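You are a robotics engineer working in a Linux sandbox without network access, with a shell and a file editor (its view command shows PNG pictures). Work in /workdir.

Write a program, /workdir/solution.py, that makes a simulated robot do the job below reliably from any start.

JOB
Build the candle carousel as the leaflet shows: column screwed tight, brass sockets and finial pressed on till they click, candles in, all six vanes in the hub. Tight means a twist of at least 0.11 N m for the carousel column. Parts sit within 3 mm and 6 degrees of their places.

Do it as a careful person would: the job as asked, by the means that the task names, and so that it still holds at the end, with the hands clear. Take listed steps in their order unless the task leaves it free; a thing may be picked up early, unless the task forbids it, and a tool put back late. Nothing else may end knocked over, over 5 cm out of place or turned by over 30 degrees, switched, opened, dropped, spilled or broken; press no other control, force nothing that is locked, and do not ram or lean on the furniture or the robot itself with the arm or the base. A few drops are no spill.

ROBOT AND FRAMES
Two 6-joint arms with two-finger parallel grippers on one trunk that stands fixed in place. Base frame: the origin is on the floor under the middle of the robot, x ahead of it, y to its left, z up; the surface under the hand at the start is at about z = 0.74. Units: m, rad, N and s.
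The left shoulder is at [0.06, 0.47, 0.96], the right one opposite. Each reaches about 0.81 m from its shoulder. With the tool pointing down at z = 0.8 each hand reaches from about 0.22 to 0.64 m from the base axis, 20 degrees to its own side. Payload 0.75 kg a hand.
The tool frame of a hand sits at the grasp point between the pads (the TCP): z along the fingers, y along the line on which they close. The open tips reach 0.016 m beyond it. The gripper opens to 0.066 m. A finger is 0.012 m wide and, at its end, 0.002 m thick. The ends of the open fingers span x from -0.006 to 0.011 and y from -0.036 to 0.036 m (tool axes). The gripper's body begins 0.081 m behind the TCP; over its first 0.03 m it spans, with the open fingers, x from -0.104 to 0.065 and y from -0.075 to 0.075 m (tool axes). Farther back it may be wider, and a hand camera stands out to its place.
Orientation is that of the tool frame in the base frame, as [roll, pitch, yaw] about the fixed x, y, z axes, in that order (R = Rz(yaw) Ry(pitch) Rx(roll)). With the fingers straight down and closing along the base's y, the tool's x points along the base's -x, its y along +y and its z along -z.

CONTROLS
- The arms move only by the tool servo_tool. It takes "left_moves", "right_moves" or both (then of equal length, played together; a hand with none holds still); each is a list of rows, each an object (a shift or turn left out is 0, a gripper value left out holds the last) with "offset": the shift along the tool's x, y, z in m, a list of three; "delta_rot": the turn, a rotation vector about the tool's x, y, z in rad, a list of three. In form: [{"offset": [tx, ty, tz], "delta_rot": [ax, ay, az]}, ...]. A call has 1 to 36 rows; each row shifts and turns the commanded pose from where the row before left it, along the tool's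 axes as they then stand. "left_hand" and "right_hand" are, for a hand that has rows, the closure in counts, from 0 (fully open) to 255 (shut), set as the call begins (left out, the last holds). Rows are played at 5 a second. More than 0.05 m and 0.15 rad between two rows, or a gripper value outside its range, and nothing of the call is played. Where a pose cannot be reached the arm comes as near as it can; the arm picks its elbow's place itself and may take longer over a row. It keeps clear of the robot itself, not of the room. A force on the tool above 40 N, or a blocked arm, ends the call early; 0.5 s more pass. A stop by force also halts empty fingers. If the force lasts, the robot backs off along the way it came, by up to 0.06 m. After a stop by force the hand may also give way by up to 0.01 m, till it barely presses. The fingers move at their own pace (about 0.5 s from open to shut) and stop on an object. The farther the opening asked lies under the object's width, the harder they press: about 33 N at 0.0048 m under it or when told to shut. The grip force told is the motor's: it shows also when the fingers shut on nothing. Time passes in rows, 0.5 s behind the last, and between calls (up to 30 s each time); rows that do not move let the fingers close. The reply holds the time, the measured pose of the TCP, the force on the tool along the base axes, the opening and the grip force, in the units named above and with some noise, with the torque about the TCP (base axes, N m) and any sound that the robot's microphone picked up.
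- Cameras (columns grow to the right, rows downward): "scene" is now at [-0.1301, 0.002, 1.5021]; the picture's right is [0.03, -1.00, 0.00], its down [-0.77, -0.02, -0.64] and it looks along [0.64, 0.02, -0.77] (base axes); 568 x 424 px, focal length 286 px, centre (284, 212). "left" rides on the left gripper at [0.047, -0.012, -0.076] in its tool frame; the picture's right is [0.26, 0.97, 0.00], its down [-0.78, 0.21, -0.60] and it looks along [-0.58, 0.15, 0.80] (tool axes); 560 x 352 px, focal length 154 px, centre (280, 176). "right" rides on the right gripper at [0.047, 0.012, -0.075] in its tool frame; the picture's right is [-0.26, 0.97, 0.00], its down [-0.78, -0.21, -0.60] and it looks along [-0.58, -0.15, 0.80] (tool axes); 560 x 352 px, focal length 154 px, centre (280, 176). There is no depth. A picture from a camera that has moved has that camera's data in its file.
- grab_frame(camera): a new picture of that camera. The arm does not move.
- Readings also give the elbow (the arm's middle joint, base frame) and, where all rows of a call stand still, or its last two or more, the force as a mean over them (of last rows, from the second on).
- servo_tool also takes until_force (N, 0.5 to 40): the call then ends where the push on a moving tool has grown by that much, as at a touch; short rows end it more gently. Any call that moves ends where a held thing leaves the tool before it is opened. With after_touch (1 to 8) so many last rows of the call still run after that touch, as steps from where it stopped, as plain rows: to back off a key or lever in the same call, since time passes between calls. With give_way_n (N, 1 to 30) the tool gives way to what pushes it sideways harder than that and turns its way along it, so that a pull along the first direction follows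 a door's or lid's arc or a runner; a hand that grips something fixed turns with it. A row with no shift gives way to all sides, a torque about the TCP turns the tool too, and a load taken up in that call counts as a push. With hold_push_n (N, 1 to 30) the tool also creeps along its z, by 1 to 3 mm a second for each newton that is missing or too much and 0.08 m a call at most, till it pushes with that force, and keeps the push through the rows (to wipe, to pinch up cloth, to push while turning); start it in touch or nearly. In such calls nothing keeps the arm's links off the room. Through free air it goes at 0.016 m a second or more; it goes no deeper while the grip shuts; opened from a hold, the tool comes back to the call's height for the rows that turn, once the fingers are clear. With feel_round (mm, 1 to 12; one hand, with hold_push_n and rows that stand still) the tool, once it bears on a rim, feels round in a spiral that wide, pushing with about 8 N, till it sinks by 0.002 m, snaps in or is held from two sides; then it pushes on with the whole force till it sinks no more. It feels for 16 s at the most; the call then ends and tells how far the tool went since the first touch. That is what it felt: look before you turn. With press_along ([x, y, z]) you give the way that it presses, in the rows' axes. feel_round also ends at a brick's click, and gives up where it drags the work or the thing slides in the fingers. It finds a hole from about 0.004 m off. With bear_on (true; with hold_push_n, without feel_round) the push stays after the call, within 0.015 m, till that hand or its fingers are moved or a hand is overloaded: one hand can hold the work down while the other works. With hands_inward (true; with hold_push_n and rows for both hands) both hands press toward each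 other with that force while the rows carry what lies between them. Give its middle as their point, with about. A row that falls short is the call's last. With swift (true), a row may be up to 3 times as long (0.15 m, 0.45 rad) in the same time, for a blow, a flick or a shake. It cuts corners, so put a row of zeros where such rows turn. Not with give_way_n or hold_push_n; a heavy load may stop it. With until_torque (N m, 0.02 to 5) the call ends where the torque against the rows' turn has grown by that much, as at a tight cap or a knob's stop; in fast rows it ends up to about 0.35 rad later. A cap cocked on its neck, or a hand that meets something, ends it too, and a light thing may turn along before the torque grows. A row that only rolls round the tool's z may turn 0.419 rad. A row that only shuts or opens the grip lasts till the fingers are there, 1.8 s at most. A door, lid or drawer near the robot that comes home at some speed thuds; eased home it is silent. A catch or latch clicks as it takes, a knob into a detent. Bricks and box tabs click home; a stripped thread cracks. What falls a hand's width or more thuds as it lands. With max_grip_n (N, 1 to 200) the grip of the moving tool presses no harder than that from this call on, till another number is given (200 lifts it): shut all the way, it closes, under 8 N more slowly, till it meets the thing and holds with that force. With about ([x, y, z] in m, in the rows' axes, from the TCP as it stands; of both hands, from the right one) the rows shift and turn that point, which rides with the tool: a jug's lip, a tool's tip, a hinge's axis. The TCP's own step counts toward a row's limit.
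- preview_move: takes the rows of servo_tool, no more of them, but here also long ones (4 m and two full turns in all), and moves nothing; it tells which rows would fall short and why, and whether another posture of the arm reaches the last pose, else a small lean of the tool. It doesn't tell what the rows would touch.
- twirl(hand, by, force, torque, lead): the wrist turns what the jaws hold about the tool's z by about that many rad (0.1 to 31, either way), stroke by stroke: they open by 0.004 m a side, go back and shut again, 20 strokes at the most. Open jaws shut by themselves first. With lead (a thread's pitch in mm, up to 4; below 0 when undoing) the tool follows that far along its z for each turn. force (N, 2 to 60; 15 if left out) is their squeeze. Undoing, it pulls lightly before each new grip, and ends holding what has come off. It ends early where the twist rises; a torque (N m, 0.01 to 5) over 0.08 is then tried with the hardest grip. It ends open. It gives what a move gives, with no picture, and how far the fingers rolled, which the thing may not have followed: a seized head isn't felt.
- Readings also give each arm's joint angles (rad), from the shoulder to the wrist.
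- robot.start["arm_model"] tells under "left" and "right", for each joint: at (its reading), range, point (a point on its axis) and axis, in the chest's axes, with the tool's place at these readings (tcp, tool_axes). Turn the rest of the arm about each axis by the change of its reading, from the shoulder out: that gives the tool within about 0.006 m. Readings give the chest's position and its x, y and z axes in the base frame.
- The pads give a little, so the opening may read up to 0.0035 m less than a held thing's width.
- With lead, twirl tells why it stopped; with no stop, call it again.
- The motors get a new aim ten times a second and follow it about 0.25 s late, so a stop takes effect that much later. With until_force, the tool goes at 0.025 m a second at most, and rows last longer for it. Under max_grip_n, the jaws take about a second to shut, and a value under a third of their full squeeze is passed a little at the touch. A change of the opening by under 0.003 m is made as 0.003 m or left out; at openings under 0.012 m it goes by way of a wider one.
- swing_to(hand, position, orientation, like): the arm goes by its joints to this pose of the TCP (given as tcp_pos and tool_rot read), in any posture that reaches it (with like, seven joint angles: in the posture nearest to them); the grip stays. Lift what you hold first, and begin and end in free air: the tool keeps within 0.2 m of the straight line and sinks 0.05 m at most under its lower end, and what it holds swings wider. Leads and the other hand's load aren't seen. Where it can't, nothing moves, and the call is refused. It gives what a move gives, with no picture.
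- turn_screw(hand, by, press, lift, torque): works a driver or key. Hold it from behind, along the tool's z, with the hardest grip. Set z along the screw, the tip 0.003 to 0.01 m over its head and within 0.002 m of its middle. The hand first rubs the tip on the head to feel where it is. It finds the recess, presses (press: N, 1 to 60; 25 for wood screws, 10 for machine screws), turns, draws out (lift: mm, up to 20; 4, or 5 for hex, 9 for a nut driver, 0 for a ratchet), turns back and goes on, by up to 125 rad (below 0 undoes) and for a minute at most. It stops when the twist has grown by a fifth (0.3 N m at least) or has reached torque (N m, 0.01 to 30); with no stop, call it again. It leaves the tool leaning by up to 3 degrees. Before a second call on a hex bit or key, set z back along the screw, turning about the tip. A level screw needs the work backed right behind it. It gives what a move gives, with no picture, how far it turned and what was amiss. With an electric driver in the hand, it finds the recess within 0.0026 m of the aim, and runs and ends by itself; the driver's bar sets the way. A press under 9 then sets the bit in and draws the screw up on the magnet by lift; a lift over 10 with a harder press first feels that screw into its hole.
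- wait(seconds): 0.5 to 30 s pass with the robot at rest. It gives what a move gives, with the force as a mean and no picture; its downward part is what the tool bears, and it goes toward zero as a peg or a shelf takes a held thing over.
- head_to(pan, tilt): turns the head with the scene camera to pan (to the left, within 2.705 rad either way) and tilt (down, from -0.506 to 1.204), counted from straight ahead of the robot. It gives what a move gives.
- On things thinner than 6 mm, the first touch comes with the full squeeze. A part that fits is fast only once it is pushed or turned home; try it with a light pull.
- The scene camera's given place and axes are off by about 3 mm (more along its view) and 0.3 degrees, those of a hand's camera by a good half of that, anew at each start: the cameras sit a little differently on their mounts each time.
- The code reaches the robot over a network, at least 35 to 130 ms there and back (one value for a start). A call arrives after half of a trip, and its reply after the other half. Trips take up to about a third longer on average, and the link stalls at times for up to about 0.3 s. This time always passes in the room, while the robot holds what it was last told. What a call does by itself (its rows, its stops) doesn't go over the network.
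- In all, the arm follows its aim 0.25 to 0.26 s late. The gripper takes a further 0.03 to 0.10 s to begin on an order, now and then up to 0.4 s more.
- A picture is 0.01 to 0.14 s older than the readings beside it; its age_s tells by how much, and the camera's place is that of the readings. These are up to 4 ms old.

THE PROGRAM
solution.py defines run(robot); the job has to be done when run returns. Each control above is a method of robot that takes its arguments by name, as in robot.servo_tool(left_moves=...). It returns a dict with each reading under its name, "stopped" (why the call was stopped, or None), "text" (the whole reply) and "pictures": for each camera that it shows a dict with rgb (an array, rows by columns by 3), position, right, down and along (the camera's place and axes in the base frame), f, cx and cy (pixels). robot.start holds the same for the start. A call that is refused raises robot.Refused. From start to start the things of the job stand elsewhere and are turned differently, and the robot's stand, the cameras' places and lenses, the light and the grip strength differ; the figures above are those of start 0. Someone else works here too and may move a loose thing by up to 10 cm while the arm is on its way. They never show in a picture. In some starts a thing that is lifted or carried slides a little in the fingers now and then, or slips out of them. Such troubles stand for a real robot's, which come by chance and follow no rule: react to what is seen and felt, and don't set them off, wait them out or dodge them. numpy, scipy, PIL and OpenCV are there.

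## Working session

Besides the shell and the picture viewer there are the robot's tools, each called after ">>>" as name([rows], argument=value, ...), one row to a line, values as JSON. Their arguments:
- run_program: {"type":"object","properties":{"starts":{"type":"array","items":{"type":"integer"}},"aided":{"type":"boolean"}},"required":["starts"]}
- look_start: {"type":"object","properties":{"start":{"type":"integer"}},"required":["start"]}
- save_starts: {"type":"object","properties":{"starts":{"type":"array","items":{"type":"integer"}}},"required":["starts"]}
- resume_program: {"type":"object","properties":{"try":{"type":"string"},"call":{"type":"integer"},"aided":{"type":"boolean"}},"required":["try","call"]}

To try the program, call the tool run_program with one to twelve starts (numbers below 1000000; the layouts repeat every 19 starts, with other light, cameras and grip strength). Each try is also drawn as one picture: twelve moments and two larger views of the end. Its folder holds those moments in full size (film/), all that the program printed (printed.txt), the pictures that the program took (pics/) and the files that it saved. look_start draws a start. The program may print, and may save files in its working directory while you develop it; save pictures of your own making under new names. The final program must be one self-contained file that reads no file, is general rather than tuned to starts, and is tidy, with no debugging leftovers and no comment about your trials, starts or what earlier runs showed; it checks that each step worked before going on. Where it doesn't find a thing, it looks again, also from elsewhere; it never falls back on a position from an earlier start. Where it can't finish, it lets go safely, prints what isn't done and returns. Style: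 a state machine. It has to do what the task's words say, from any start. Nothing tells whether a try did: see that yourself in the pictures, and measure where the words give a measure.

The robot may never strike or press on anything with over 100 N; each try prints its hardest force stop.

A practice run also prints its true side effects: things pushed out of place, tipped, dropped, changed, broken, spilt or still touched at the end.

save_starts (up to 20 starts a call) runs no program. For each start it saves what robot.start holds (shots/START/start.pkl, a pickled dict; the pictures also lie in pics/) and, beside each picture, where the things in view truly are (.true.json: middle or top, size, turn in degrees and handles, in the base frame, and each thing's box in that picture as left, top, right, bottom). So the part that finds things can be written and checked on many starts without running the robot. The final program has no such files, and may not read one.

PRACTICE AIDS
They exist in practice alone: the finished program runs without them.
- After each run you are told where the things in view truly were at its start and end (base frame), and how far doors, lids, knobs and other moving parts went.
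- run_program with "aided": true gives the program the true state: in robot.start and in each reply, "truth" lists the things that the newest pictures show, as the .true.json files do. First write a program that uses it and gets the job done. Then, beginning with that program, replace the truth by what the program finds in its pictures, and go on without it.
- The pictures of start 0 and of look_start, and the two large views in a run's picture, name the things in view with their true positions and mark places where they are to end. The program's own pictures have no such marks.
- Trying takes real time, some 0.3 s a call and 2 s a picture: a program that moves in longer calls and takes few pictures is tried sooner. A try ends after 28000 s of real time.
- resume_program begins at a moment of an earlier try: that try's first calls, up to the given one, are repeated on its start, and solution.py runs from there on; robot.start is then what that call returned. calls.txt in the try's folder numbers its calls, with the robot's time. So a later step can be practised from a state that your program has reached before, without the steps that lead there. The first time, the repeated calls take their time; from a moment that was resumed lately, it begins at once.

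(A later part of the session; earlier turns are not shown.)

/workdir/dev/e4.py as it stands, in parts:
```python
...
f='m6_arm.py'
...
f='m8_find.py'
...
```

```bash
cd /workdir; cat dev/m8_find.py dev/m5_parts.py
```

```text
# ----------------------------------------------------------- finding things

class Palette:
    """Tells materials apart by tone: log brightness, redness and blueness against the mat's."""

    TONES = {'green': ((-0.1, -0.03, -0.01), (0.17, 0.04, 0.03)), 'wood': ((-0.25, 0.36, -0.05), (0.38, 0.075, 0.08)),
             'dark': ((-1.1, 0.32, 0.28), (0.33, 0.075, 0.06)), 'red': ((-1.42, 1.33, 1.16), (0.35, 0.33, 0.26)),
             'brass': ((-0.44, 0.34, -0.6), (0.6, 0.13, 0.27)), 'cream': ((0.56, 0.03, 0.1), (0.15, 0.055, 0.055)),
             'table': ((0.0, 0.23, 0.02), (0.23, 0.06, 0.05)), 'other': ((-1.0, 0.0, 0.2), (1.8, 0.5, 0.5))}
    NAMES = list(TONES)[:6]
    SHEAR = np.array([[1, 0, 0], [0.11, 1, 0], [0, 0.7, 1]], np.float32)

    def __init__(self):
        self.cast, self.ground = {}, None

    @staticmethod
    def tones(view):
        rgb = cv2.GaussianBlur(view.rgb.astype(np.float32), (0, 0), 0.6)
        r, g, b = (np.log(rgb + 10) - 0.3 * np.log(280 - rgb)).transpose(2, 0, 1)
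        return np.dstack([g, r - g, b - g])

    def ground_tones(self, view, tones, half):
        pixel, depth = view.project(apply(self.ground, box(*np.linspace(-half, half, 40).T, (0,))))
        return sample(tones, pixel[view.sees(pixel, depth)])

    def balance(self, views, ground):
        """Learn each camera's colour cast from its pictures of the mat, which lies at a pose."""
        self.ground = ground
        for camera in {view.camera for view in views}:
            tones = np.vstack([self.ground_tones(v, self.tones(v), 0.9 * MAT_HALF) for v in views if v.camera == camera])
            self.cast[camera] = np.median(tones[:, 1:], 0)
        for view in views:
            view.cache.pop('materials', None)

    def materials(self, view):
        """Each pixel's likelihood (0 to 255) of showing each material."""
        if 'materials' not in view.cache:
            tones = self.tones(view)
            ground = self.ground_tones(view, tones, MAT_HALF + 0.04)
            level = np.percentile(ground[:, 0] if len(ground) > 40 else tones[np.isinf(view.near), 0], 60)
            tones = (tones - np.r_[level, self.cast[view.camera]].astype(np.float32)) @ self.SHEAR.T
            odds = np.dstack([(1 + np.square((tones - mean) / spread) @ np.ones(3, np.float32) / 6) ** -4.5 / spread.prod()
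                              for mean, spread in np.array(list(self.TONES.values()), np.float32)])
            view.cache['materials'] = (255 * odds[..., :6] / odds.sum(-1, keepdims=True)).astype(np.uint8)
        return view.cache['materials']

    def agreement(self, views, points, known=()):
        """How well the views agree that each point is of each material (0 to 1), leaving known things aside."""
        points = points.astype(np.float32)
        total, weight = np.zeros((len(points), 6), np.float32), np.full((len(points), 6), 0.03, np.float32)
        for view in views:
            local = (points - view.eye.astype(np.float32)) @ view.T[:3, :3].astype(np.float32)
            pixel = local[:, :2] * (np.float32(view.f) / np.maximum(local[:, 2:], 1e-3)) + view.centre.astype(np.float32)
            seen = np.flatnonzero(view.sees(pixel, local[:, 2]))
            free = np.ones((6,) + view.near.shape, np.uint8)
            for thing in known:
                for piece, name in zip(thing.shape.pieces, thing.shape.materials):
                    corners, depth = view.project(apply(thing.T, piece))
                    if name and depth.min() > 0.01:
                        outline, layer = cv2.convexHull(np.rint(corners).astype(np.int32)), free[self.NAMES.index(name)]
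                        cv2.polylines(cv2.fillConvexPoly(layer, outline, 0), [outline], True, 0, 3)
            u, v = np.rint(pixel[seen]).astype(int).T
            worth = (view.f / 700) ** 2 / np.maximum(np.square(local[seen]).sum(1, keepdims=True), 0.03)
            total[seen] += sample(self.materials(view), pixel[seen]) * free[:, v, u].T * worth
            weight[seen] += (155 + 100 * free[:, v, u].T) * worth
        return np.square(total / weight)


class Volume:
    """For each cell of a box, how well the views agree that it holds each material."""

    def __init__(self, palette, views, low, high, step, known=()):
        self.low, self.step = np.asarray(low, float), step
        size = np.rint((np.asarray(high) - self.low) / step).astype(int) + 1
        self.cells = (np.indices(size).reshape(3, -1).T * step + self.low).astype(np.float32)
        self.table = palette.agreement(views, self.cells, known).reshape(*size, 6)

    def near(self, shape, T, margin):
        near = np.flatnonzero(np.all(abs(self.cells - apply(T, shape.middle)) < shape.radius + margin, 1))
        return near[shape.depth_outside(apply(inv(T), self.cells[near])) < margin]

    def match(self, shape, poses):
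        """How much more of the shape's materials there is just inside it than just outside."""
        points, names, weights = shape.probes
        index = np.rint((apply(poses, points) - self.low) / self.step).astype(int)
        cells = np.ravel_multi_index(np.moveaxis(index, -1, 0), self.table.shape[:3], mode='clip')
        return self.table.reshape(-1, 6)[cells, [Palette.NAMES.index(name) for name in names]] @ weights


def best_views(views, points, count):
    """The views that show some points in most detail."""
    worth = [np.mean(view.sees(*view.project(points)) * (view.f / norm(points - view.eye)) ** 2) for view in views]
    return [views[k] for k in np.argsort(worth)[::-1][:count] if worth[k] > 0]


class Silhouettes:
    """Cut-outs of the views around one place, to compare with a shape's silhouettes."""

    def __init__(self, palette, views, shape, centre, others, reach):
        self.shape, self.size = shape, int(np.clip(2 * reach / 0.0009, 60, 130))
        self.names = sorted(set(filter(None, shape.materials)))
        size, layers, lenses, tiles = self.size, [Palette.NAMES.index(name) for name in self.names], [], []
        for view in views:
            T, f = pose(view.eye, arc(EZ, unit(centre - view.eye))), size / 2 * norm(centre - view.eye) / reach
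            lenses.append(np.array([[f, 0, size / 2, 0], [0, f, size / 2, 0], [0, 0, 1, 0]]) @ inv(T))
            rays = np.dstack([*(np.indices((size, size))[::-1] - size / 2) / f, np.ones((size, size))])
            pixel, depth = view.project(apply(T, rays * norm(centre - view.eye)))
            colour = [sample(smoothed(view, 0.6), pixel + step) for step in ((-.8, 0), (.8, 0), (0, -.8), (0, .8))]
            edges = edge_strength(*colour[:2]) ** 2 + edge_strength(*colour[2:]) ** 2
            tiles.append((*sample(palette.materials(view), pixel).transpose(2, 0, 1)[layers] / 255,
                          edges / (edges + 0.25 ** 2), view.sees(pixel, depth)))
        *shown, edges, seen = np.swapaxes(tiles, 0, 1)
        self.lenses, self.canvas = np.array(lenses), np.zeros(np.shape(shown), np.uint8)
        for other, T in others:
            self.draw([(self.names.index(name), self.pixels(piece, T[None])[0])
                       for piece, name in zip(other.pieces, other.materials) if name in self.names])
        weight = seen * (self.canvas == 0)
        shown = shown - np.sum(shown * weight, (2, 3), keepdims=True) / (weight.sum((2, 3), keepdims=True) + 1)
        self.image = np.stack([shown * weight, edges * weight, weight], -1).astype(np.float32).reshape(-1, size, 3)

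    def pixels(self, corners, poses):
        p = np.c_[corners, np.ones(len(corners))] @ np.swapaxes(self.lenses @ poses[:, None], -1, -2)
        return np.clip(8 * p[..., :2] / np.maximum(p[..., 2:], 0.01), -9999, 9999).astype(np.int32, order='C')

    def draw(self, pieces):
        for layer, outlines in pieces:
            for tile, corners in zip(self.canvas[layer], outlines):
                cv2.fillConvexPoly(tile, cv2.convexHull(corners), 1, cv2.LINE_8, 3)

    def match(self, poses):
        """How well the pictures show the shape's materials over its silhouettes and edges around them (0 to 1)."""
        pieces = [(self.names.index(name), self.pixels(piece[::1 + len(piece) // 48], poses))
                  for piece, name in zip(self.shape.pieces, self.shape.materials) if name]
        scores, whole = [], np.sum(self.image[..., 0] ** 2) + 1e-6
        for k in range(len(poses)):
            self.canvas[:] = 0
            self.draw([(layer, outlines[k]) for layer, outlines in pieces])
            mask = self.canvas.reshape(-1, self.size)
            shown, _, weight, _ = cv2.mean(self.image, mask)
            _, edges, rim, _ = cv2.mean(self.image, mask - cv2.erode(mask, None))
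            scores.append(0.6 * shown * np.sqrt(cv2.countNonZero(mask) / (weight + 1e-6) / whole) + 0.4 * edges / (rim + 0.05))
        return np.array(scores)


def climb(poses, judge, centre, spread, rng, counts, trials):
    """Improve many poses by trial, going on with fewer and fewer of the best. `judge` mends and scores them."""
    poses, scores = judge(poses)
    for k, count in enumerate(counts):
        keep = np.argsort(-scores)[:count]
        poses, scores = poses[keep], scores[keep]
        for _ in range(max(1, trials // len(keep))):
            change = rng.normal(size=(len(keep), 6)) * (rng.random((len(keep), 6)) < 0.5) * spread * 0.35 ** (k / len(counts))
            middle = apply(poses, centre)
            tried, tried_scores = judge(pose(middle + change[:, :3], change[:, 3:]) @ shift(-middle) @ poses)
            better = tried_scores > scores
            poses[better], scores[better] = tried[better], tried_scores[better]
    return poses[np.argsort(-scores)]


def distinct(shape, poses, angle):
    """The first of each group of poses that are turned alike."""
    keys = poses[:, :3, 2]
    if shape.order:
        spin = shape.order * np.arctan2(poses[:, 1, 0], poses[:, 0, 0])
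        keys = np.c_[keys, np.cos(spin) / shape.order, np.sin(spin) / shape.order]
    kept = []
    while len(poses):
        kept.append(poses[0])
        apart = norm(keys - keys[0]) > angle
        poses, keys = poses[apart], keys[apart]
    return np.array(kept)


def find_level(palette, views, shape, guess, reach, spin, rng):
    """A fit for a big level thing, within a reach (x, y) and a turn of a guess."""
    corners, margin = apply(guess, shape.corners), np.r_[np.add(reach, 0.05), 0]
    volume = Volume(palette, views, corners.min(0) - margin, corners.max(0) + margin, 0.007 + 0.015 * shape.radius)
    fits = []
    for x, y, yaw in rng.uniform(-1, 1, (4, 3, 1500)) * np.r_[reach, spin][:, None]:
        T = climb(guess @ shift(x, y, 0) @ turn(2, yaw), lambda poses: (poses, volume.match(shape, poses)),
                  np.zeros(3), np.array([0.03, 0.03, 0, 0, 0, min(spin, 0.06)]), rng, [100, 30, 10], 500)[0]
        fits.append(refine(shape, T, views, reach=(10, 8, 6, 4, 3, 2, 1.5), spread=(0.02, 0.02, 1e-4, 1e-4, 1e-4, 0.1)))
        fits[-1].worth = fits[-1].score + volume.match(shape, T[None])[0]
    return max(fits, key=lambda fit: fit.worth)


def turn_to_pins(palette, views, T):
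    """The foot's pose, turned about its axis to where the brass of its pins shows."""
    brass = palette.agreement(views, apply(T, ring(62, 22, 180) / 1000))[:, Palette.NAMES.index('brass')]
    brass = ndimage.gaussian_filter1d(np.sqrt(brass).reshape(4, -1).sum(0), 1.0, mode='wrap')
    return T @ turn(2, brass.argmax() * np.pi / 90 - np.pi / 4)


def find_held(shape, held, lens, down):
    """A fit for a part between the fingers (tool's frame), which may have slid, most likely downward, or pivoted there.
    The highlights on brass can look like a pivot, so those light parts are taken to slide only."""
    def fit_from(T):
        spread = (0.0005, 0.0001, 0.0005, 0.003, 0.003, 0.003) if shiny else (0.001, 0.0001, 0.001, 0.003, 0.02, 0.003)
        return refine(shape, T, [lens], reach=(4, 3, 2, 1.5, 1.2), spread=spread)

    def worth(fit):
        slide = apply(fit.T @ inv(held), pads) - pads
        return fit.score - 10 * abs(slide @ down) - 35 * norm(np.cross(slide, down)) - 0.2 * norm(rotvec(fit.T @ inv(held)))

    shiny, pads, down = shape.materials[0] == 'brass', Gripper.TIP - 0.004 * EZ, unit(down * [1, 0, 1])
    pivots = shift(pads) @ turn(1, np.radians(np.outer((-1, 1), (3, 6, 10, 14, 18, 24, 30)).ravel())) @ shift(-pads)
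    slides = shift(box((-0.006, -0.003, 0, 0.002, 0.004, 0.006, 0.009), (-0.003, 0, 0.003), (0,)) @ [down, np.cross(down, EY), EY])
    best, margin = fit_from(held), 0.04 if shape.radius > 0.03 else 0.14
    for _ in range(3):
        other = max(map(fit_from, (slides if shiny else np.vstack([pivots, slides])) @ best.T), key=worth)
        if worth(other) < worth(best) + margin:
            break
        best, margin = other, 0.02
    return best


def credible(shape):
    """The worth from which a fit counts as a part. Big shapes are less often matched by chance."""
    return 0.78 if shape.radius > 0.045 else 0.9


class Search:
    """Looks for parts that lie about within a box."""

    def __init__(self, palette, views, mat, known, low, high, rng):
        self.palette, self.views, self.mat, self.rng = palette, views, mat, rng
        self.volume, self.known = Volume(palette, views, low, high, 0.003, known), []
        self.foot = next(thing.middle[:2] for thing in known if thing.kind == 'foot')
        for thing in known:
            self.explain(thing.shape, thing.T)

    def explain(self, shape, T):
        self.volume.table.reshape(-1, 6)[self.volume.near(shape, T, 0.005)] = 0
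        self.known.append((shape, T))

    def grounded(self, shape, poses, float_up_to):
        points = apply(poses, shape.skin[::len(shape.skin) // 150 + 1])
        gap = np.min(heights(self.mat.T, points) - FOOT_HEIGHT * (norm(points[..., :2] - self.foot) < FOOT_RADIUS), 1)
        lift = np.clip(gap, 0, float_up_to)
        return shift(0, 0, lift - gap) @ poses

    def guesses(self, shape, cells, counts):
        """Poses in which the shape might rest with its main material at the cells, the likeliest first."""
        def judge(poses):
            poses = self.grounded(shape, poses, 0)
            return poses, self.volume.match(shape, poses)

        rng, hull = self.rng, ConvexHull(shape.corners)
        a, b, c = np.moveaxis(shape.corners[hull.simplices], 1, 0)
        area = norm(np.cross(b - a, c - a))
        down = hull.equations[rng.choice(len(area), len(cells), p=area / area.sum()), :3]
        down[::8] = -EZ
        poses = turn(2, rng.uniform(0, 2 * np.pi, len(cells))) @ laid(down)
        points, names, weights = shape.probes
        inner = rng.choice(points[(weights > 0) & (names == shape.materials[0])], len(cells))
        poses = shift(cells - np.einsum('nij,nj->ni', poses[:, :3, :3], inner)) @ poses
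        spread = np.array([0.007, 0.007, 0, 0, 0, 0.007 / shape.radius + 0.07])
        return climb(poses, judge, shape.middle, spread, rng, counts, 3000)

    def leads(self, shape):
        """Cells of one place after another where the part may be, the likeliest first."""
        volume = self.volume
        for _ in range(30):
            mass = volume.table[..., Palette.NAMES.index(shape.materials[0])].astype(float)
            mass = np.maximum(mass - ndimage.uniform_filter(mass, (25, 25, 1)), 0).ravel() ** 2 + 1e-12
            if mass.max() < 0.002:
                return
            best = self.guesses(shape, volume.cells[self.rng.choice(len(mass), 6000, p=mass / mass.sum())], [2000, 1000, 300])[0]
            near = volume.near(shape, best, 0.012)
            if len(near):
                yield volume.cells[self.rng.choice(near, 1500, p=mass[near] / mass[near].sum())]
                volume.table.reshape(-1, 6)[near] *= 0.55

    def find(self, kinds, seeds=()):
        """Fits for as many of these kinds of part (all of one material) as can be seen."""
        wanted, found, doubtful = list(kinds), [], []

        def accept(fit, least):
            surface = apply(fit.T, SHAPES[fit.kind].skin)
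            apart = all(np.mean(shape.depth_outside(apply(inv(T), surface)) < 0.001) < 0.35 for shape, T in self.known)
            if fit.kind in wanted and fit.worth > least and apart:
                wanted.remove(fit.kind)
                found.append(fit)
                self.explain(SHAPES[fit.kind], fit.T)

        for kind, T in seeds:
            if self.volume.match(SHAPES[kind], T[None])[0] > 0.08:
                accept(self.fit(kind, T[None], ()), 1.1)
        for cells in itertools.islice(self.leads(SHAPES[kinds[0]]), len(wanted) + 8 if wanted else 0):
            fits = [self.fit(kind, self.guesses(SHAPES[kind], cells, [1000, 700, 500, 500])) for kind in sorted(set(kinds))]
            doubtful.append(max(fits, key=lambda fit: fit.worth))
            accept(doubtful[-1], 1.15)
            if not wanted:
                break
        for fit in sorted(doubtful, key=lambda fit: -fit.worth):
            accept(fit, credible(SHAPES[fit.kind]) + 0.02)
        return found

    def fit(self, kind, poses, counts=(30, 20, 12, 8, 6)):
        """The pose near some rough ones that the pictures bear out best."""
        def likely(poses):
            return silhouettes.match(poses) - 3 * (apply(poses, shape.middle)[:, 2] - centre[2]) - 0.03 * (poses[:, 2, 2] < -0.7)

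        def judge(poses):
            poses = self.grounded(shape, poses, 0.016)
            return poses, likely(poses)

        shape, widths = SHAPES[kind], (3, 2.5, 2, 1.5, 1.2)
        centre, reach = apply(poses[0], shape.middle), 1.25 * shape.radius + 0.01
        poses = distinct(shape, poses[norm(apply(poses, shape.middle) - centre) < shape.radius], 0.15)[:100]
        views = best_views(self.views, apply(poses[0], shape.probes[0]), 9)
        near = [(other, T) for other, T in self.known if other.depth_outside(apply(inv(T), centre)) < reach + 0.03]
        silhouettes = Silhouettes(self.palette, views, shape, centre, near, reach)
        spread = np.repeat([0.003, 0.08 + 0.003 / shape.radius], 3)
        upright = shift(centre - shape.middle) @ turn(2, np.arange(6) * 0.17)
        upright = climb(upright, judge, shape.middle, spread * [1, 1, 1, 0, 0, 1], self.rng, (6, 3, 2), 24)[0]
        poses = distinct(shape, climb(poses, judge, shape.middle, spread, self.rng, counts, 130), 0.06)[:4]
        fits = [refine(shape, T, views, near, reach=widths) for T in poses]
        for T in [max(fits, key=lambda fit: fit.score).T, upright]:
            down = shape.rests[np.argmin(shape.rests @ T[2, :3])]
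            T = self.grounded(shape, turned(T, arc(T[:3, :3] @ down, -EZ), apply(T, shape.middle))[None], 0.016)[0]
            fits.append(refine(shape, T, views, near, reach=widths, spread=(0.01, 0.01, 0.01, 0.01, 0.01, 0.2)))
        for fit, cover in zip(fits, likely(np.array([fit.T for fit in fits]))):
            fit.kind, fit.worth = kind, fit.score + cover
        return max(fits, key=lambda fit: fit.worth + 0.02 * (fit in fits[len(poses):]))

# ------------------------------------------------------------------- parts

def vane_blade():
    outline = [(36.3, 7.6), (92.5, 18.7), (99.3, 15.85), (103.7, 9.35)]
    flat = np.array([(x, side * y, z) for x, y in outline for side in (-1, 1) for z in (-1.45, 1.45)])
    return apply(shift(0, 0, 5.9) @ turn(0, np.radians(28.5)), flat)


TABLE_HEIGHT, MAT_THICKNESS, MAT_HALF = 0.74, 0.010, np.array([0.16, 0.39])
FOOT_HEIGHT, FOOT_RADIUS = 0.018, 0.081
PIN_PLACES = [pose((0.062 * np.cos(a), 0.062 * np.sin(a), FOOT_HEIGHT)) for a in np.pi / 4 + np.arange(4) * np.pi / 2]
VANE_PLACES = [turn(2, a) @ shift(0.01635, 0, 0.02) for a in np.arange(6) * np.pi / 3]
DROOP = turn(1, np.radians(3))
RACK_PLACES = {'vane': [shift(x, y, 0.0145) @ DROOP for x in (-0.135, 0.02) for y in (0.17, 0.245, 0.32)],
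               'candle': [shift(x, -0.33, 0.0) for x in (-0.105, -0.035, 0.035, 0.105)]}
SLOTS = {'column': ('foot', [shift(0, 0, FOOT_HEIGHT)]), 'socket': ('foot', PIN_PLACES), 'candle': ('socket', [shift(0, 0, 0.0103)]),
         'hub': ('column', [shift(0, 0, 0.14)]), 'vane': ('hub', [T @ DROOP for T in VANE_PLACES]),
         'finial': ('column', [shift(0, 0, 0.170)])}
VANE_SWEEP = lathe(*itertools.product((0.092, 0.107, 0.122), (0.01, 0.032)), count=160)
SQUARE = np.array([[1, 1, 0], [-1, 1, 0], [-1, -1, 0], [1, -1, 0]])

SHAPES = {
    'foot': Shape([('dark', lathe((85, 0), (85, 13.6), (80.8, 18), count=72)),
                   ('brass', lathe((3.9, 18), (3.9, 28.5), (2.8, 29.7), count=12))]
                  + [('brass', lathe((2.8, 18), (3.0, 23), (2.0, 24.2), count=12, centre=1000 * T[:2, 3]))
                     for T in PIN_PLACES], spacing=2.5, order=4),
    'column': Shape([('wood', lathe((15, 0), (15, 14), (11, 20))), ('wood', lathe((11, 20), (11, 95))),
                     ('wood', lathe((11, 95), (13.7, 102), (9, 110))), ('wood', lathe((9, 110), (9, 138))),
                     ('brass', lathe((8, 138), (8, 140))), (None, lathe((2.25, 140), (2.25, 179), (1, 180.3), count=12))],
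                    [(ring(4, 0, 16), -EZ)], 2.0),
    'socket': Shape([('brass', lathe((9, 0), (9, 8))), ('brass', lathe((9, 7), (15, 9.3), (15, 10.3))),
                     ('brass', lathe((9.85, 10.3), (9.85, 24.9)))],
                    [(ring(6.8, 24.9), EZ), (ring(3.1, 0, 16), -EZ)], 1.0),
    'candle': Shape([('red', lathe((6.5, 0), (6.5, 61), (1.8, 71), count=24)), (None, lathe((0.9, 71), (0.9, 79), count=6))]),
    'hub': Shape([('dark', lathe((27.55, 0), (27.55, 20), count=6, phase=np.pi / 6))],
                 [(apply(T, SQUARE * 0.0039) * 1000, EZ) for T in VANE_PLACES] + [(ring(2.2, 20, 16), EZ)], 1.2, order=6),
    'vane': Shape([('cream', vane_blade()), ('wood', box((-4.4, 39.7), (-4.9, 4.9), (0, 11.5))),
                   ('wood', box((-4, 4), (-4, 4), (-13, 0)))], order=1),
    'finial': Shape([('brass', lathe((7.6, 0), (7.6, 15.3), (6.15, 19), (2.35, 24), (0.4, 26)))],
                    [(ring(3.2, 0, 16), -EZ)], 1.0),
    'mat': Shape([('green', box((-160, 160), (-390, 390), (-10, 0)))], spacing=8),
    'racks': Shape([('wood', box((x - 12.5, x + 12.5), (157.5, 332.5), (0, 14))) for x in (-135, 20)]
                   + [('wood', box((-125, 125), (-349, -311), (0, 16))), ('wood', lathe((3, 0), (3, 10), count=8, centre=(108, -151)))],
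                   spacing=2.5),
    'leaflet': Shape([('cream', slabs((1.5, (0, 150), (-210, 210)), (261, (150,), (-210, 210))))], spacing=6),
    'other kit': Shape([(None, box((72, 300), (430, 750), (-10, 0))), (None, box((130, 300), (445, 750), (0, 130)))], spacing=7),
    'trunk': Shape([(None, box((145, 175), (-700, 700), (760, 840)))], spacing=10),
}


class Thing:
    """A part or fixture, loose at a pose or riding at a place on its host."""

    def __init__(self, kind, place, host=None):
        self.kind, self.shape, self.place, self.host = kind, SHAPES[kind], place, host

    @property
    def T(self):
        return self.place if self.host is None else self.host.T @ self.place

    @property
    def middle(self):
        return apply(self.T, self.shape.middle)


def carousel(T):
    """The finished carousel on a foot at T, in the order of building."""
    parts = [Thing('foot', T)]
    for kind, (host_kind, places) in SLOTS.items():
        parts += [Thing(kind, place, host) for host in parts if host.kind == host_kind for place in places]
    return parts


def heights(mat, points):
    """How high points lie over the table, or over the mat at its pose."""
    local = apply(inv(mat), points)
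    return local[..., 2] + MAT_THICKNESS * ((abs(local[..., 0]) > MAT_HALF[0]) | (abs(local[..., 1]) > MAT_HALF[1]))


class Space:
    """The room around the things, as they stand at one moment."""

    def __init__(self, gripper, mat, things):
        self.gripper, self.mat = gripper, mat.T
        points = [apply(mat.T, mat.shape.points)] + [apply(t.T, t.shape.skin) for t in things if t is not mat]
        points += [apply(hub.T, VANE_SWEEP) for hub in {t.host for t in things if t.kind == 'vane' and t.host}]
        self.points = np.vstack(points).astype(np.float32)
        self.tall = self.points[self.points[:, 2] > self.mat[2, 3] + 0.06]

    def part_gap(self, shape, T):
        near = self.points[norm(self.points - apply(T, shape.middle).astype(np.float32)) < shape.radius + 0.03]
        return shape.field(apply(inv(T), near)).min(initial=0.03)

    def gaps(self, chain, postures, opening, load=None):
        """The least clearance of the arm, and of a load (shape, pose in the tool), at each posture."""
        outline = np.vstack(self.gripper.fingers(opening))
        for elbow, wrist, tool in zip(*chain.frames(postures)):
            local = (self.points - tool[:3, 3].astype(np.float32)) @ tool[:3, :3].astype(np.float32)
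            local = local[(abs(local[:, 0] + 0.02) < 0.13) & (abs(local[:, 1]) < 0.11) & (abs(local[:, 2] + 0.1) < 0.16)]
            local[:, 1] *= chain.side
            hand = np.minimum(self.gripper.finger_gap(local, opening), self.gripper.body(local))
            link = wrist[:3, 3] - elbow[:3, 3]
            along = np.clip((self.tall - elbow[:3, 3]) @ link / (link @ link), 0, 1)
            gap = min((hand + 0.035 * np.minimum(local[:, 2], 0)).min(initial=0.03),
                      norm(self.tall - elbow[:3, 3] - along[:, None] * link).min(initial=1) - Gripper.FOREARM - 0.01,
                      heights(self.mat, apply(tool, outline)).min() + 0.002,
                      heights(self.mat, apply(tool, self.gripper.bulk)).min() - 0.004)
            if load is not None:
                shape, T = load[0], tool @ load[1]
                gap = min(gap, self.part_gap(shape, T), heights(self.mat, apply(T, shape.corners)).min())
            yield gap
```

```bash
cd /workdir; python3 - <<'E'
import cv2,glob,numpy as np
fs=sorted(glob.glob('runs/046_start50/pics/*_left.png'),key=lambda f:int(f.split('/')[-1].split('_')[0]))
print([f.split('/')[-1][:-9] for f in fs])
sel=fs[1:7]
ims=[cv2.imread(f) for f in sel]
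cv2.imwrite('v/a.png',np.vstack([np.hstack(ims[i:i+2]) for i in (0,2,4)]))
E
ls shots | tr '\n' ' '
```

```text
['000', '010', '012', '014', '017', '019', '022', '024', '027', '029', '032', '034', '036', '039', '041', '229', '231', '233', '238', '244', '246', '248', '250', '265', '267', '569', '571', '573', '578', '582', '584', '889', '891', '893', '898', '906', '908', '919', '921', '923', '928', '933', '935', '945', '947', '949', '955', '960', '962', '972', '974', '976', '981', '987', '989', '1000', '1002', '1004', '1009', '1015', '1017', '1029', '1031', '1033', '1038', '1042', '1044', '1055', '1057', '1059', '1061', '1063', '1065', '1070', '1074', '1077', '1087', '1089', '1091', '1096', '1100', '1102']
0 1 10 100 101 102 103 104 105 106 107 108 109 11 110 111 112 113 114 115 116 117 118 119 12 13 14 15 16 17 18 2 3 4 5 6 7 8 9 
```

View /workdir/v/a.png

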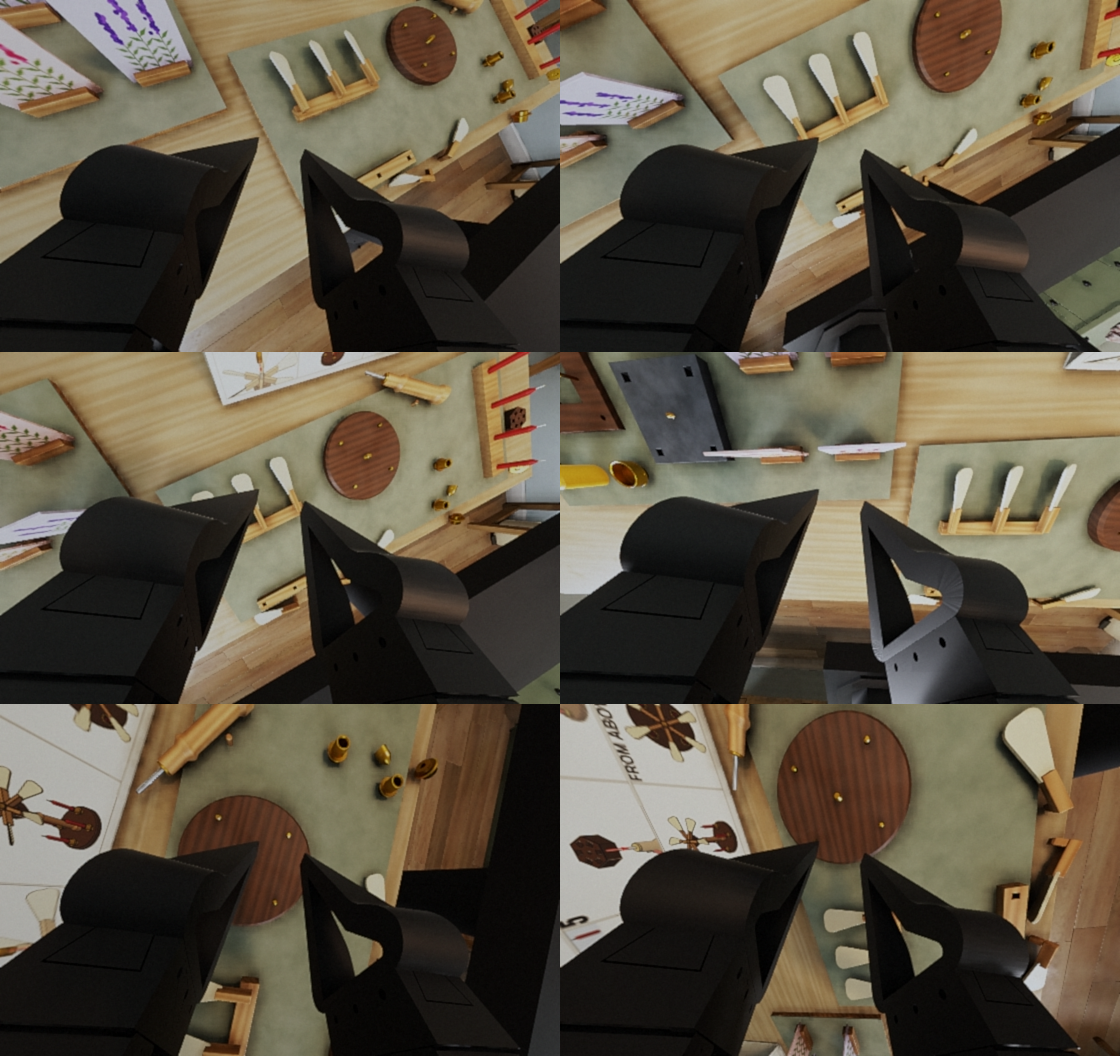

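```bash
cd /workdir; python3 - <<'E'
import cv2,glob,numpy as np
ns=[889,893,898,906,908,919,923,928,933,935,955,960]
ims=[cv2.putText(cv2.imread(f'runs/046_start50/pics/{n:03d}_left.png'),str(n),(5,25),0,.8,(0,255,255),2) for n in ns]
cv2.imwrite('v/a.png',np.vstack([np.hstack(ims[i:i+3]) for i in (0,3,6,9)]))
E
sed -n 835,900p runs/046_start50/calls.txt | tr '\n' ';'
```

```text
835 1340.9 s servo_tool;836 1341.0 s grab_frame;837 1342.6 s servo_tool;838 1342.6 s grab_frame;839 1346.0 s servo_tool;840 1346.7 s swing_to;841 1348.1 s servo_tool;842 1349.3 s servo_tool;843 1349.4 s grab_frame;844 1350.6 s servo_tool;845 1351.8 s servo_tool;846 1353.0 s servo_tool;847 1354.1 s servo_tool;848 1356.1 s servo_tool;849 1357.9 s servo_tool;850 1358.0 s grab_frame;851 1363.2 s servo_tool;852 1363.3 s grab_frame;853 1364.3 s swing_to;854 1365.7 s servo_tool;855 1366.8 s servo_tool;856 1368.0 s servo_tool;857 1369.2 s servo_tool;858 1370.4 s servo_tool;859 1371.4 s servo_tool;860 1372.8 s servo_tool;861 1374.4 s servo_tool;862 1379.4 s servo_tool;863 1379.5 s grab_frame;864 1381.4 s servo_tool;865 1381.5 s grab_frame;866 1383.2 s servo_tool;867 1383.3 s grab_frame;868 1386.6 s servo_tool;869 1387.4 s swing_to;870 1388.8 s servo_tool;871 1390.0 s servo_tool;872 1390.0 s grab_frame;873 1391.2 s servo_tool;874 1392.5 s servo_tool;875 1394.4 s servo_tool;876 1396.2 s servo_tool;877 1396.3 s grab_frame;878 1399.8 s servo_tool;879 1399.8 s grab_frame;880 1400.8 s swing_to;881 1402.2 s servo_tool;882 1403.3 s servo_tool;883 1404.5 s servo_tool;884 1405.7 s servo_tool;885 1406.7 s servo_tool;886 1408.3 s servo_tool;887 1409.8 s servo_tool;888 1415.4 s servo_tool;889 1415.5 s grab_frame;890 1416.8 s servo_tool;891 1416.9 s grab_frame;892 1419.1 s servo_tool;893 1419.1 s grab_frame;894 1423.0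 s servo_tool;895 1423.8 s swing_to;896 1425.2 s servo_tool;897 1426.5 s servo_tool;898 1426.6 s grab_frame;899 1427.8 s servo_tool;900 1429.0 s servo_tool;
```

View /workdir/v/a.png

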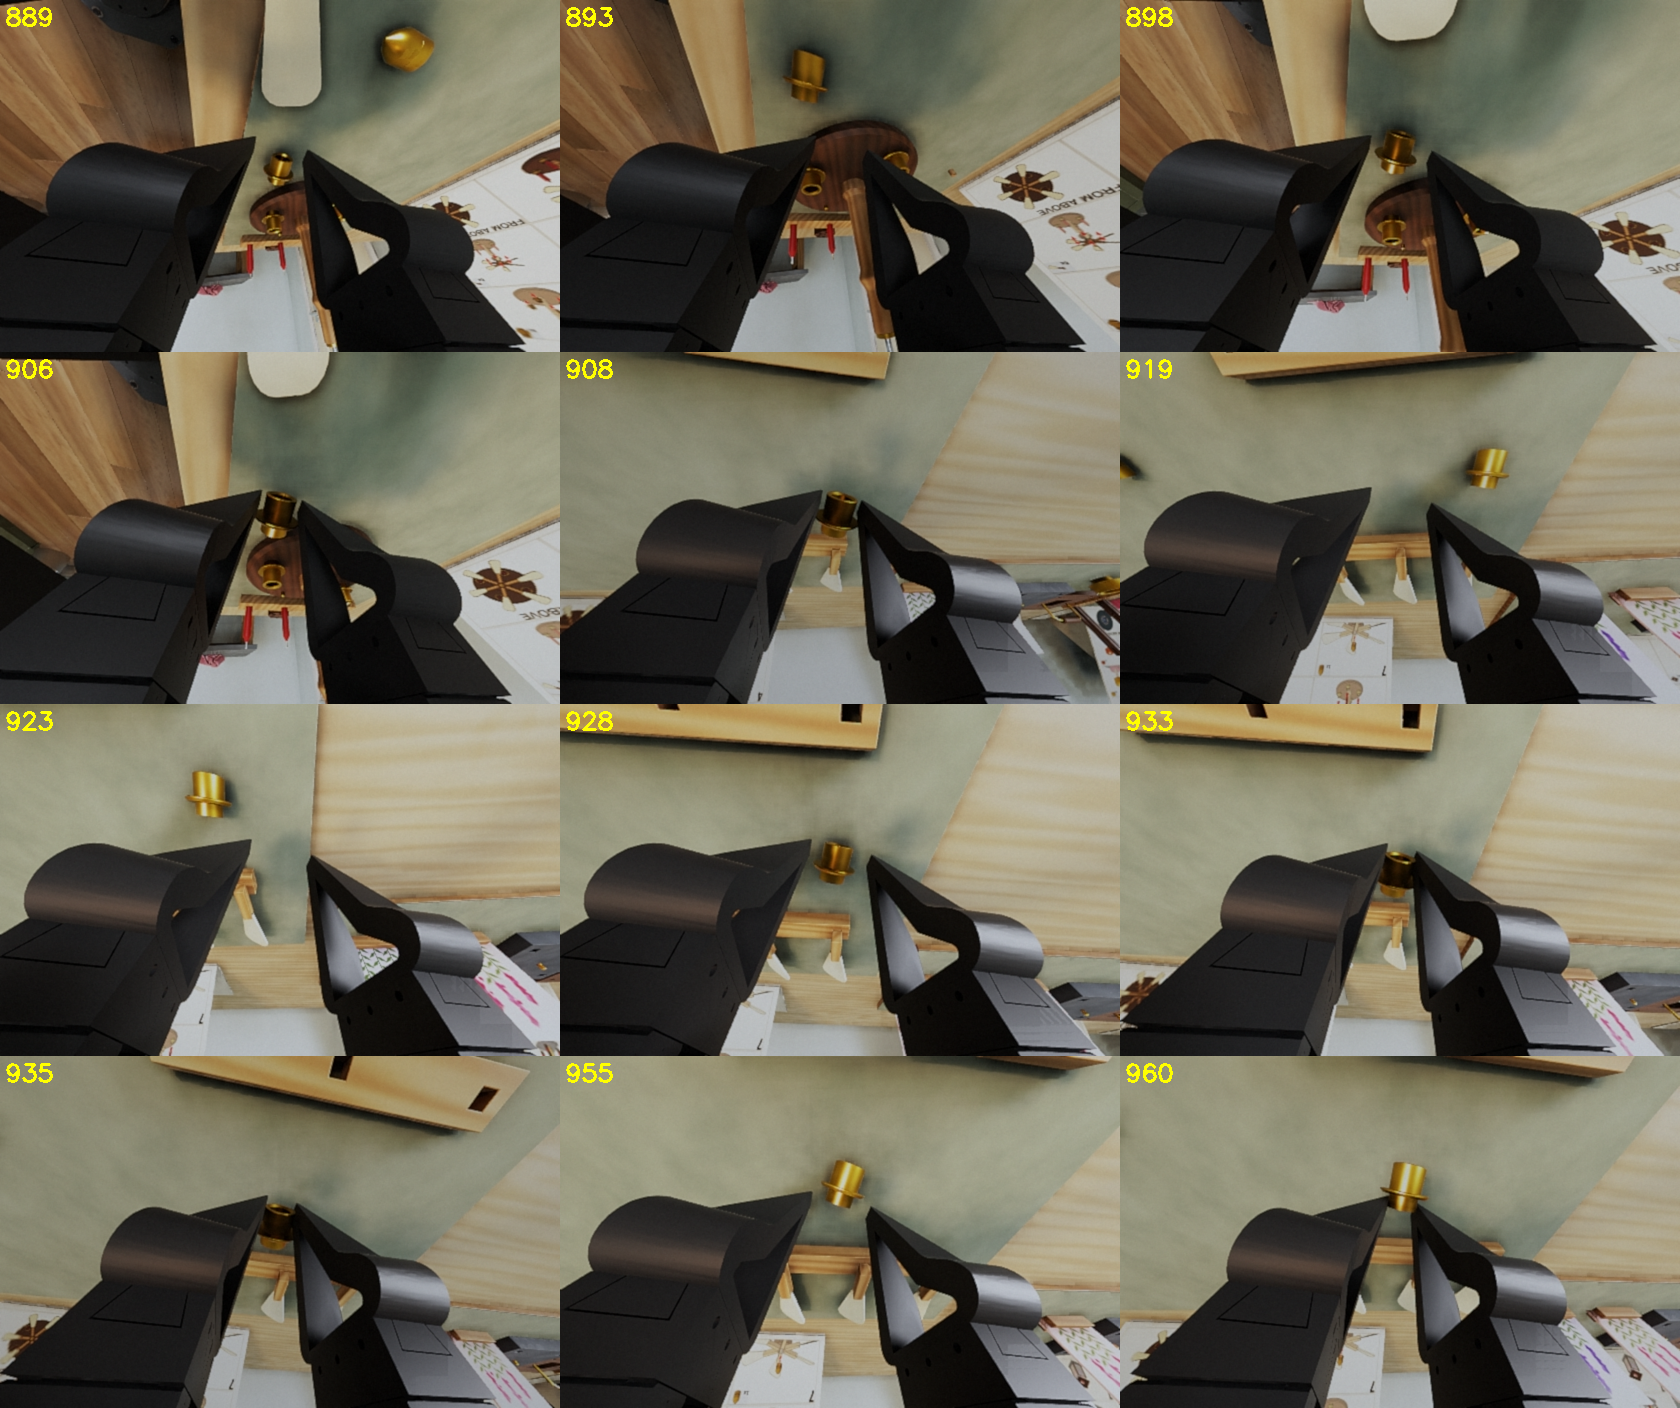

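```bash
cd /workdir; cat dev/m9_plan.py
```

```text
# ---------------------------------------------------------------- planning

class Handling:
    """How one kind of part is held, lifted and set down. Lengths are given in mm, angles in degrees.

    holds: (pose between the pads in the part's frame, width, cost for mounting)
    rests: (direction that points down, cost) for setting it down between two grips
    steepest, dread: the most that the hand may lean for mounting, and the cost of that lean
    """

    def __init__(self, holds, depth, steepest, rise, rests=(), squeeze=200, room=14, pace=1.0, dread=1.0):
        self.holds, self.depth, self.steepest, self.dread, self.rests = holds, depth / 1000, steepest, dread, rests
        self.rise, self.squeeze, self.room, self.pace = rise / 1000, squeeze, room / 1000, pace


def at(x, z, roll=0, yaw=0):
    return turn(2, np.radians(yaw)) @ shift(x / 1000, 0, z / 1000) @ turn(0, np.radians(roll))


def tipped(degrees):
    return np.array([np.sin(np.radians(degrees)), 0, -np.cos(np.radians(degrees))])


HANDLING = {
    'foot': Handling([(at(0, 25, yaw=yaw), 8, 0) for yaw in range(0, 90, 15)], 4, 50, 24, pace=0.25),
    'column': Handling([(at(0, 45), 22, 0), (at(0, 70), 22, 0.4), (at(0, 124), 18, 1.5)], 7, 90, 30,
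                       [(tipped(91.2), 0.5), (-EZ, 1.5)]),
    'socket': Handling([(at(0, 20), 19.7, 0), (at(0, 2.5), 18, np.inf)], 4, 10, 25,
                       [(-EZ, 0), (tipped(57.2), 0.5), (tipped(109.4), 0.5)]),
    'candle': Handling([(at(0, 34), 13, 0), (at(0, 50), 13, 0.3)], 5, 30, 30, [(-EZ, 0.5), (tipped(90), 1)],
                       squeeze=15, dread=16),
    'hub': Handling([(at(0, 12, yaw=90), 47.7, 0)], 4, 40, 55, [(-EZ, 0), (EX, 2)], room=18),
    'vane': Handling([(at(14, 5.5), 9.8, 0), (at(25, 5.5), 9.8, 0.7), (at(25, 5.75, roll=90), 11.5, 4), (at(0, -8, yaw=90), 8, np.inf)],
                     4, 45, 45, [((0.17, 0.47, -0.87), 0), ((0.12, 0.74, -0.66), 1), ((-0.11, 0.99, -0.07), 2), ((-0.13, 0.96, 0.26), 3)]),
    'finial': Handling([(at(0, 9.5), 15.2, 0)], 4, 10, 40, [(-EZ, 0), (tipped(90), 1)]),
}


class Grips:
    """The tool poses for holding one kind of part, by class and by spin about the part's axis.
    The class stays the same while the part is held; the spin is free, as the part looks the same."""

    def __init__(self, gripper, kind):
        shape, handling = SHAPES[kind], HANDLING[kind]
        pitches = range(0, 181, 15) if shape.order != 1 else range(-170, 181, 10)
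        pads, rows = shift(handling.depth * EZ - Gripper.TIP), []
        for (hold, width, cost), pitch, side in itertools.product(handling.holds, pitches, (0, 1)):
            G = hold @ hand_pose(np.zeros(3), 0, np.radians(pitch), np.pi * side) @ pads
            local = apply(inv(G), shape.skin)
            local[:, 1] = abs(local[:, 1])
            if gripper.body(local).min() > 0.005 and gripper.finger_gap(local, width / 1000 + 0.003).min() > 0:
                steepness, in_sight = abs(pitch) / handling.steepest, apply(inv(G), -0.03 * EZ)[0] < 0.05
                mounting = cost + 0.1 * side + handling.dread * steepness ** 2
                rows.append((G, width / 1000, mounting if steepness <= 1 and in_sight else np.inf))
        poses, self.widths, self.mounting = map(np.array, zip(*rows))
        spins = shape.order or 24
        self.poses = turn(2, 2 * np.pi * np.arange(spins) / spins) @ poses[:, None]
        self.openings = np.minimum(self.widths + handling.room, Gripper.WIDEST)
        self.outlines = np.array([np.vstack([finger[:4] for finger in gripper.fingers(opening)] + [gripper.bulk])
                                  for opening in self.openings])


def turned_like(poses, T):
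    return T is not None and np.sum(poses[..., :3, :3] * T[:3, :3], (-1, -2)) > 2.95


class Leg:
    """One carry: a hand takes a part with a grip and brings it to a pose, which may be its goal.
    With a rough grip the part may turn as the fingers close, so it is carried the way it lay."""

    def __init__(self, hand, grip, width, opening, cost, target=None, final=False):
        self.hand, self.grip, self.width, self.opening, self.cost = hand, grip, width, opening, cost
        self.target, self.final, self.rough = target, final, target is None


class Planner:
    """Finds the cheapest chain of carries that brings a part to a goal, setting it down twice at most."""

    BACK, EXTRA_LEG = 0.04, 2.5

    def __init__(self, rig, gripper, rng):
        self.chains, self.gripper, self.rng = [rig.chain[hand] for hand in HANDS], gripper, rng
        self.grips = {kind: Grips(gripper, kind) for kind in HANDLING}

    def stops(self, kind, tools):
        """The poses that must be in reach with these: themselves, backed off, and lifted."""
        return np.array([tools, tools @ shift(0, 0, -self.BACK), shift(0, 0, HANDLING[kind].rise) @ tools])

    def reach_costs(self, kind, poses, mat):
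        """How awkward each grip is for each hand, with the part at each pose."""
        grips = self.grips[kind]
        costs = np.full((len(poses), 2) + grips.poses.shape[:2], np.inf, np.float32)
        p, c, s = np.nonzero(np.einsum('pi,csi->pcs', poses[:, 2, :3], grips.poses[..., :3, 2]) < 0.1)
        tools = poses[p] @ grips.poses[c, s]
        margins = np.where(grips.outlines[0, :, 2] > 0, -0.0005, 0.005)
        clear = np.all(heights(mat, apply(tools, grips.outlines[c])) > margins, 1)
        p, c, s, tools = p[clear], c[clear], s[clear], tools[clear]
        slant = 0.6 * (np.arccos(-tools[:, 2, 2].clip(-1, 1)) / 0.8) ** 2 + 2 * tools[:, 2, 1] ** 2
        for k, chain in enumerate(self.chains):
            costs[p, k, c, s] = strain(chain, chain.inverse(self.stops(kind, tools))).mean(0) + slant
        return costs

    def crowding(self, kind, space, chain, tool, width, opening):
        """The cost of the little room that the hand has on its way to and from a grip, and of anything that overhangs it."""
        gap, rise = np.inf, HANDLING[kind].rise
        for size, tools in ((opening, tool @ shift(0, 0, np.linspace(0, -self.BACK, 4))),
                            (width, shift(0, 0, np.linspace(0, rise, 3)) @ tool)):
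            for gap in itertools.accumulate(space.gaps(chain, chain.inverse(tools), size), min, initial=gap):
                if gap < 0.0009:
                    return np.inf
        beyond = chain.inverse(np.array([tool @ shift(0, 0, -self.BACK - 0.025), shift(0, 0, rise + 0.02) @ tool]))
        return 0.002 / gap - 0.07 + (min(space.gaps(chain, beyond, opening)) < 0.003)

    def resting_places(self, kind, space, rests=None, most=700):
        """Poses on the mat with room around them, and their costs."""
        shape, n = SHAPES[kind], 12 * most
        downs, costs = map(np.array, zip(*(rests or HANDLING[kind].rests)))
        choice = self.rng.integers(len(downs), size=n)
        poses = turn(2, self.rng.uniform(-np.pi, np.pi, n)) @ laid(unit(downs))[choice]
        spots = self.rng.uniform(-1, 1, (n, 2)) * MAT_HALF - apply(poses, shape.middle)[:, :2]
        poses = shift(*spots.T, -(poses[:, 2, :3] @ shape.corners.T).min(1)) @ poses
        outline = apply(poses, shape.skin[::len(shape.skin) // 25])[..., :2]
        gaps = cKDTree(apply(inv(space.mat), space.points)[:, :2]).query(outline, distance_upper_bound=0.08)[0].min(1)
        keep = np.flatnonzero((gaps > 0.018) & np.all(abs(outline) < MAT_HALF, (1, 2)))[:most]
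        return space.mat @ poses[keep], costs[choice[keep]] + 0.02 / gaps[keep]

    def plan(self, thing, goal, here, there=None, favour=None):
        """The first carry toward a goal, or None. Given the room as it is going to be (`there`),
        the part is only set aside, to where it can be taken from then."""
        kind, T = thing.kind, thing.T
        if not thing.shape.order:
            T = T @ turn(2, np.arctan2(T[2, 1], T[2, 0]))
        poses, extra = np.array([T, goal]), np.zeros(0)
        costs = self.reach_costs(kind, poses, here.mat)
        costs[0] -= turned_like(T @ self.grips[kind].poses, favour)
        checked = set()
        steps, cost = (None, np.inf) if there else self.cheapest(kind, poses, costs, extra, checked, here, here)
        if cost > self.EXTRA_LEG + 1.5 and HANDLING[kind].rests and np.isfinite(costs[0]).any():
            places, extra = self.resting_places(kind, there or here)
            poses = np.vstack([poses, places])
            costs = np.vstack([costs] + [self.reach_costs(kind, places[k:k + 10], here.mat) for k in range(0, len(places), 10)])
            steps, cost = self.cheapest(kind, poses, costs, extra + self.EXTRA_LEG, checked, here, there or here)
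        if steps is None:
            return None
        grips, ((_, k, c, s), (p, _, _, spin)) = self.grips[kind], steps[:2]
        self.steps = steps, poses, costs  #dev
        grip = inv(thing.T) @ T @ grips.poses[c, s]
        return Leg(HANDS[k], grip, grips.widths[c], grips.openings[c], cost, poses[p] @ grips.poses[c, spin] @ inv(grip), p == 1)

    def cheapest(self, kind, poses, costs, extra, checked, here, there):
        """Steps (pose, hand, class, spin) from pose 0 to pose 1. Room is checked only for steps that look best."""
        grips, best, found = self.grips[kind], costs.min(-1), (None, np.inf)
        for attempt in range(3000):
            holding, lying = [best[1] + grips.mounting], [np.full(len(extra), np.inf)]
            for _ in range(2):
                lying.append((best[2:] + holding[-1]).min((1, 2)) + extra)
                via = (best[2:] + lying[-1][:, None, None]).min(0, initial=np.inf)
                holding.append(np.minimum(holding[0], via))
            if there is not here:
                holding[2] = via
            cost = np.min(best[0] + holding[2])
            if cost + 0.01 * attempt >= found[1]:
                break
            steps, p = [], 0
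            for level in (2, 1, 0):
                k, c = np.unravel_index(np.argmin(best[p] + holding[level]), best[p].shape)
                direct = grips.mounting[c] if level < 2 or there is here else np.inf
                after = int(np.argmin(best[:, k, c] + np.r_[np.inf, direct, lying[level]]))
                steps += [(n, k, c, costs[n, k, c].argmin()) for n in (p, after)]
                p = after
                if p == 1:
                    break
            for p, k, c, s in sorted(set(steps) - checked):
                if np.isfinite(cost):
                    checked.add((p, k, c, s))
                    more = self.crowding(kind, there if p else here, self.chains[k], poses[p] @ grips.poses[c, s],
                                         grips.widths[c], grips.openings[c])
                    costs[p, k, c, s] += more
                    cost, best[p, k, c] = cost + more, costs[p, k, c].min()
            if cost < found[1]:
                found = steps, cost
        return found

    def rough_plan(self, thing, space, favour=None):
        """A carry for a part that lies where no proper grip reaches it, or None."""
        rng, n, best = self.rng, 12000, None
        holds, widths, _ = map(np.array, zip(*HANDLING[thing.kind].holds))
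        surface = apply(thing.T, thing.shape.skin)
        for hand, chain in zip(HANDS, self.chains):
            choice, depths = rng.integers(len(holds), size=n), rng.uniform(0.001, 0.005, n)
            azimuths = np.arctan2(*(thing.middle - chain.shoulder)[1::-1]) + rng.normal(0, 0.8, n)
            tools = hand_pose((thing.T @ holds[choice])[:, :3, 3], azimuths, rng.uniform(0, 1, n), rng.uniform(-np.pi, np.pi, n))
            tools = tools @ shift(np.c_[rng.normal(0, 0.0015, (n, 2)), depths] - Gripper.TIP)
            openings = np.minimum(widths[choice] / 1000 + rng.uniform(0.006, 0.022, n), Gripper.WIDEST)
            skews = tools[:, :3, 1] @ thing.T[:3, 0 if thing.shape.order == 1 else 2]
            costs = strain(chain, chain.inverse(self.stops(thing.kind, tools))).mean(0) + 8 * skews ** 2 + 0.005 / depths
            costs -= 2 * turned_like(tools, favour)
            for side in (-0.5, 0.5):
                costs[heights(space.mat, apply(tools @ shift(0, side * openings, 0), Gripper.TIP)) < 0] = np.inf
            for k in np.argsort(costs)[:2500]:
                if costs[k] < (best.cost if best else np.inf):
                    local = apply(shift(0, 0, np.arange(3) * 0.005) @ inv(tools[k]), surface)
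                    gap, width = self.gripper.finger_gap(local, openings[k]).min(), widths[choice[k]] / 1000
                    if gap > 0.0015:
                        cost = costs[k] + 0.003 / gap + self.crowding(thing.kind, space, chain, tools[k], width, openings[k])
                        if cost < (best.cost if best else np.inf):
                            best = Leg(hand, inv(thing.T) @ tools[k], width, openings[k], cost)
        return best

    def target(self, kind, arm, leg, space, targets, costs=0.0):
        """The best of some poses for the part as the hand now holds it, or None."""
        tools = targets @ (inv(arm.load[1]) if arm.load else leg.grip)
        costs = costs + strain(arm.chain, arm.chain.inverse(self.stops(kind, tools))).mean(0) + 2 * tools[:, 2, 2] + 2
        best, least = None, np.inf
        for k in np.argsort(costs)[:400]:
            if costs[k] < least:
                cost = costs[k] + self.crowding(kind, space, arm.chain, shift(0, 0, 0.002) @ tools[k], leg.width, leg.opening)
                best, least = (targets[k], cost) if cost < least else (best, least)
        return best

    def spot(self, thing, arm, leg, space):
        """A pose on the open mat, in easy reach, for a held part turned the way it lay; or None."""
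        places, costs = self.resting_places(thing.kind, space, [(-thing.T[2, :3], 0)], 3000)
        far = np.maximum(norm((places[:, :3, 3] - arm.chain.shoulder)[:, :2]) - 0.46, 0)
        return self.target(thing.kind, arm, leg, space, places, 2 * costs + 15 * far)
```

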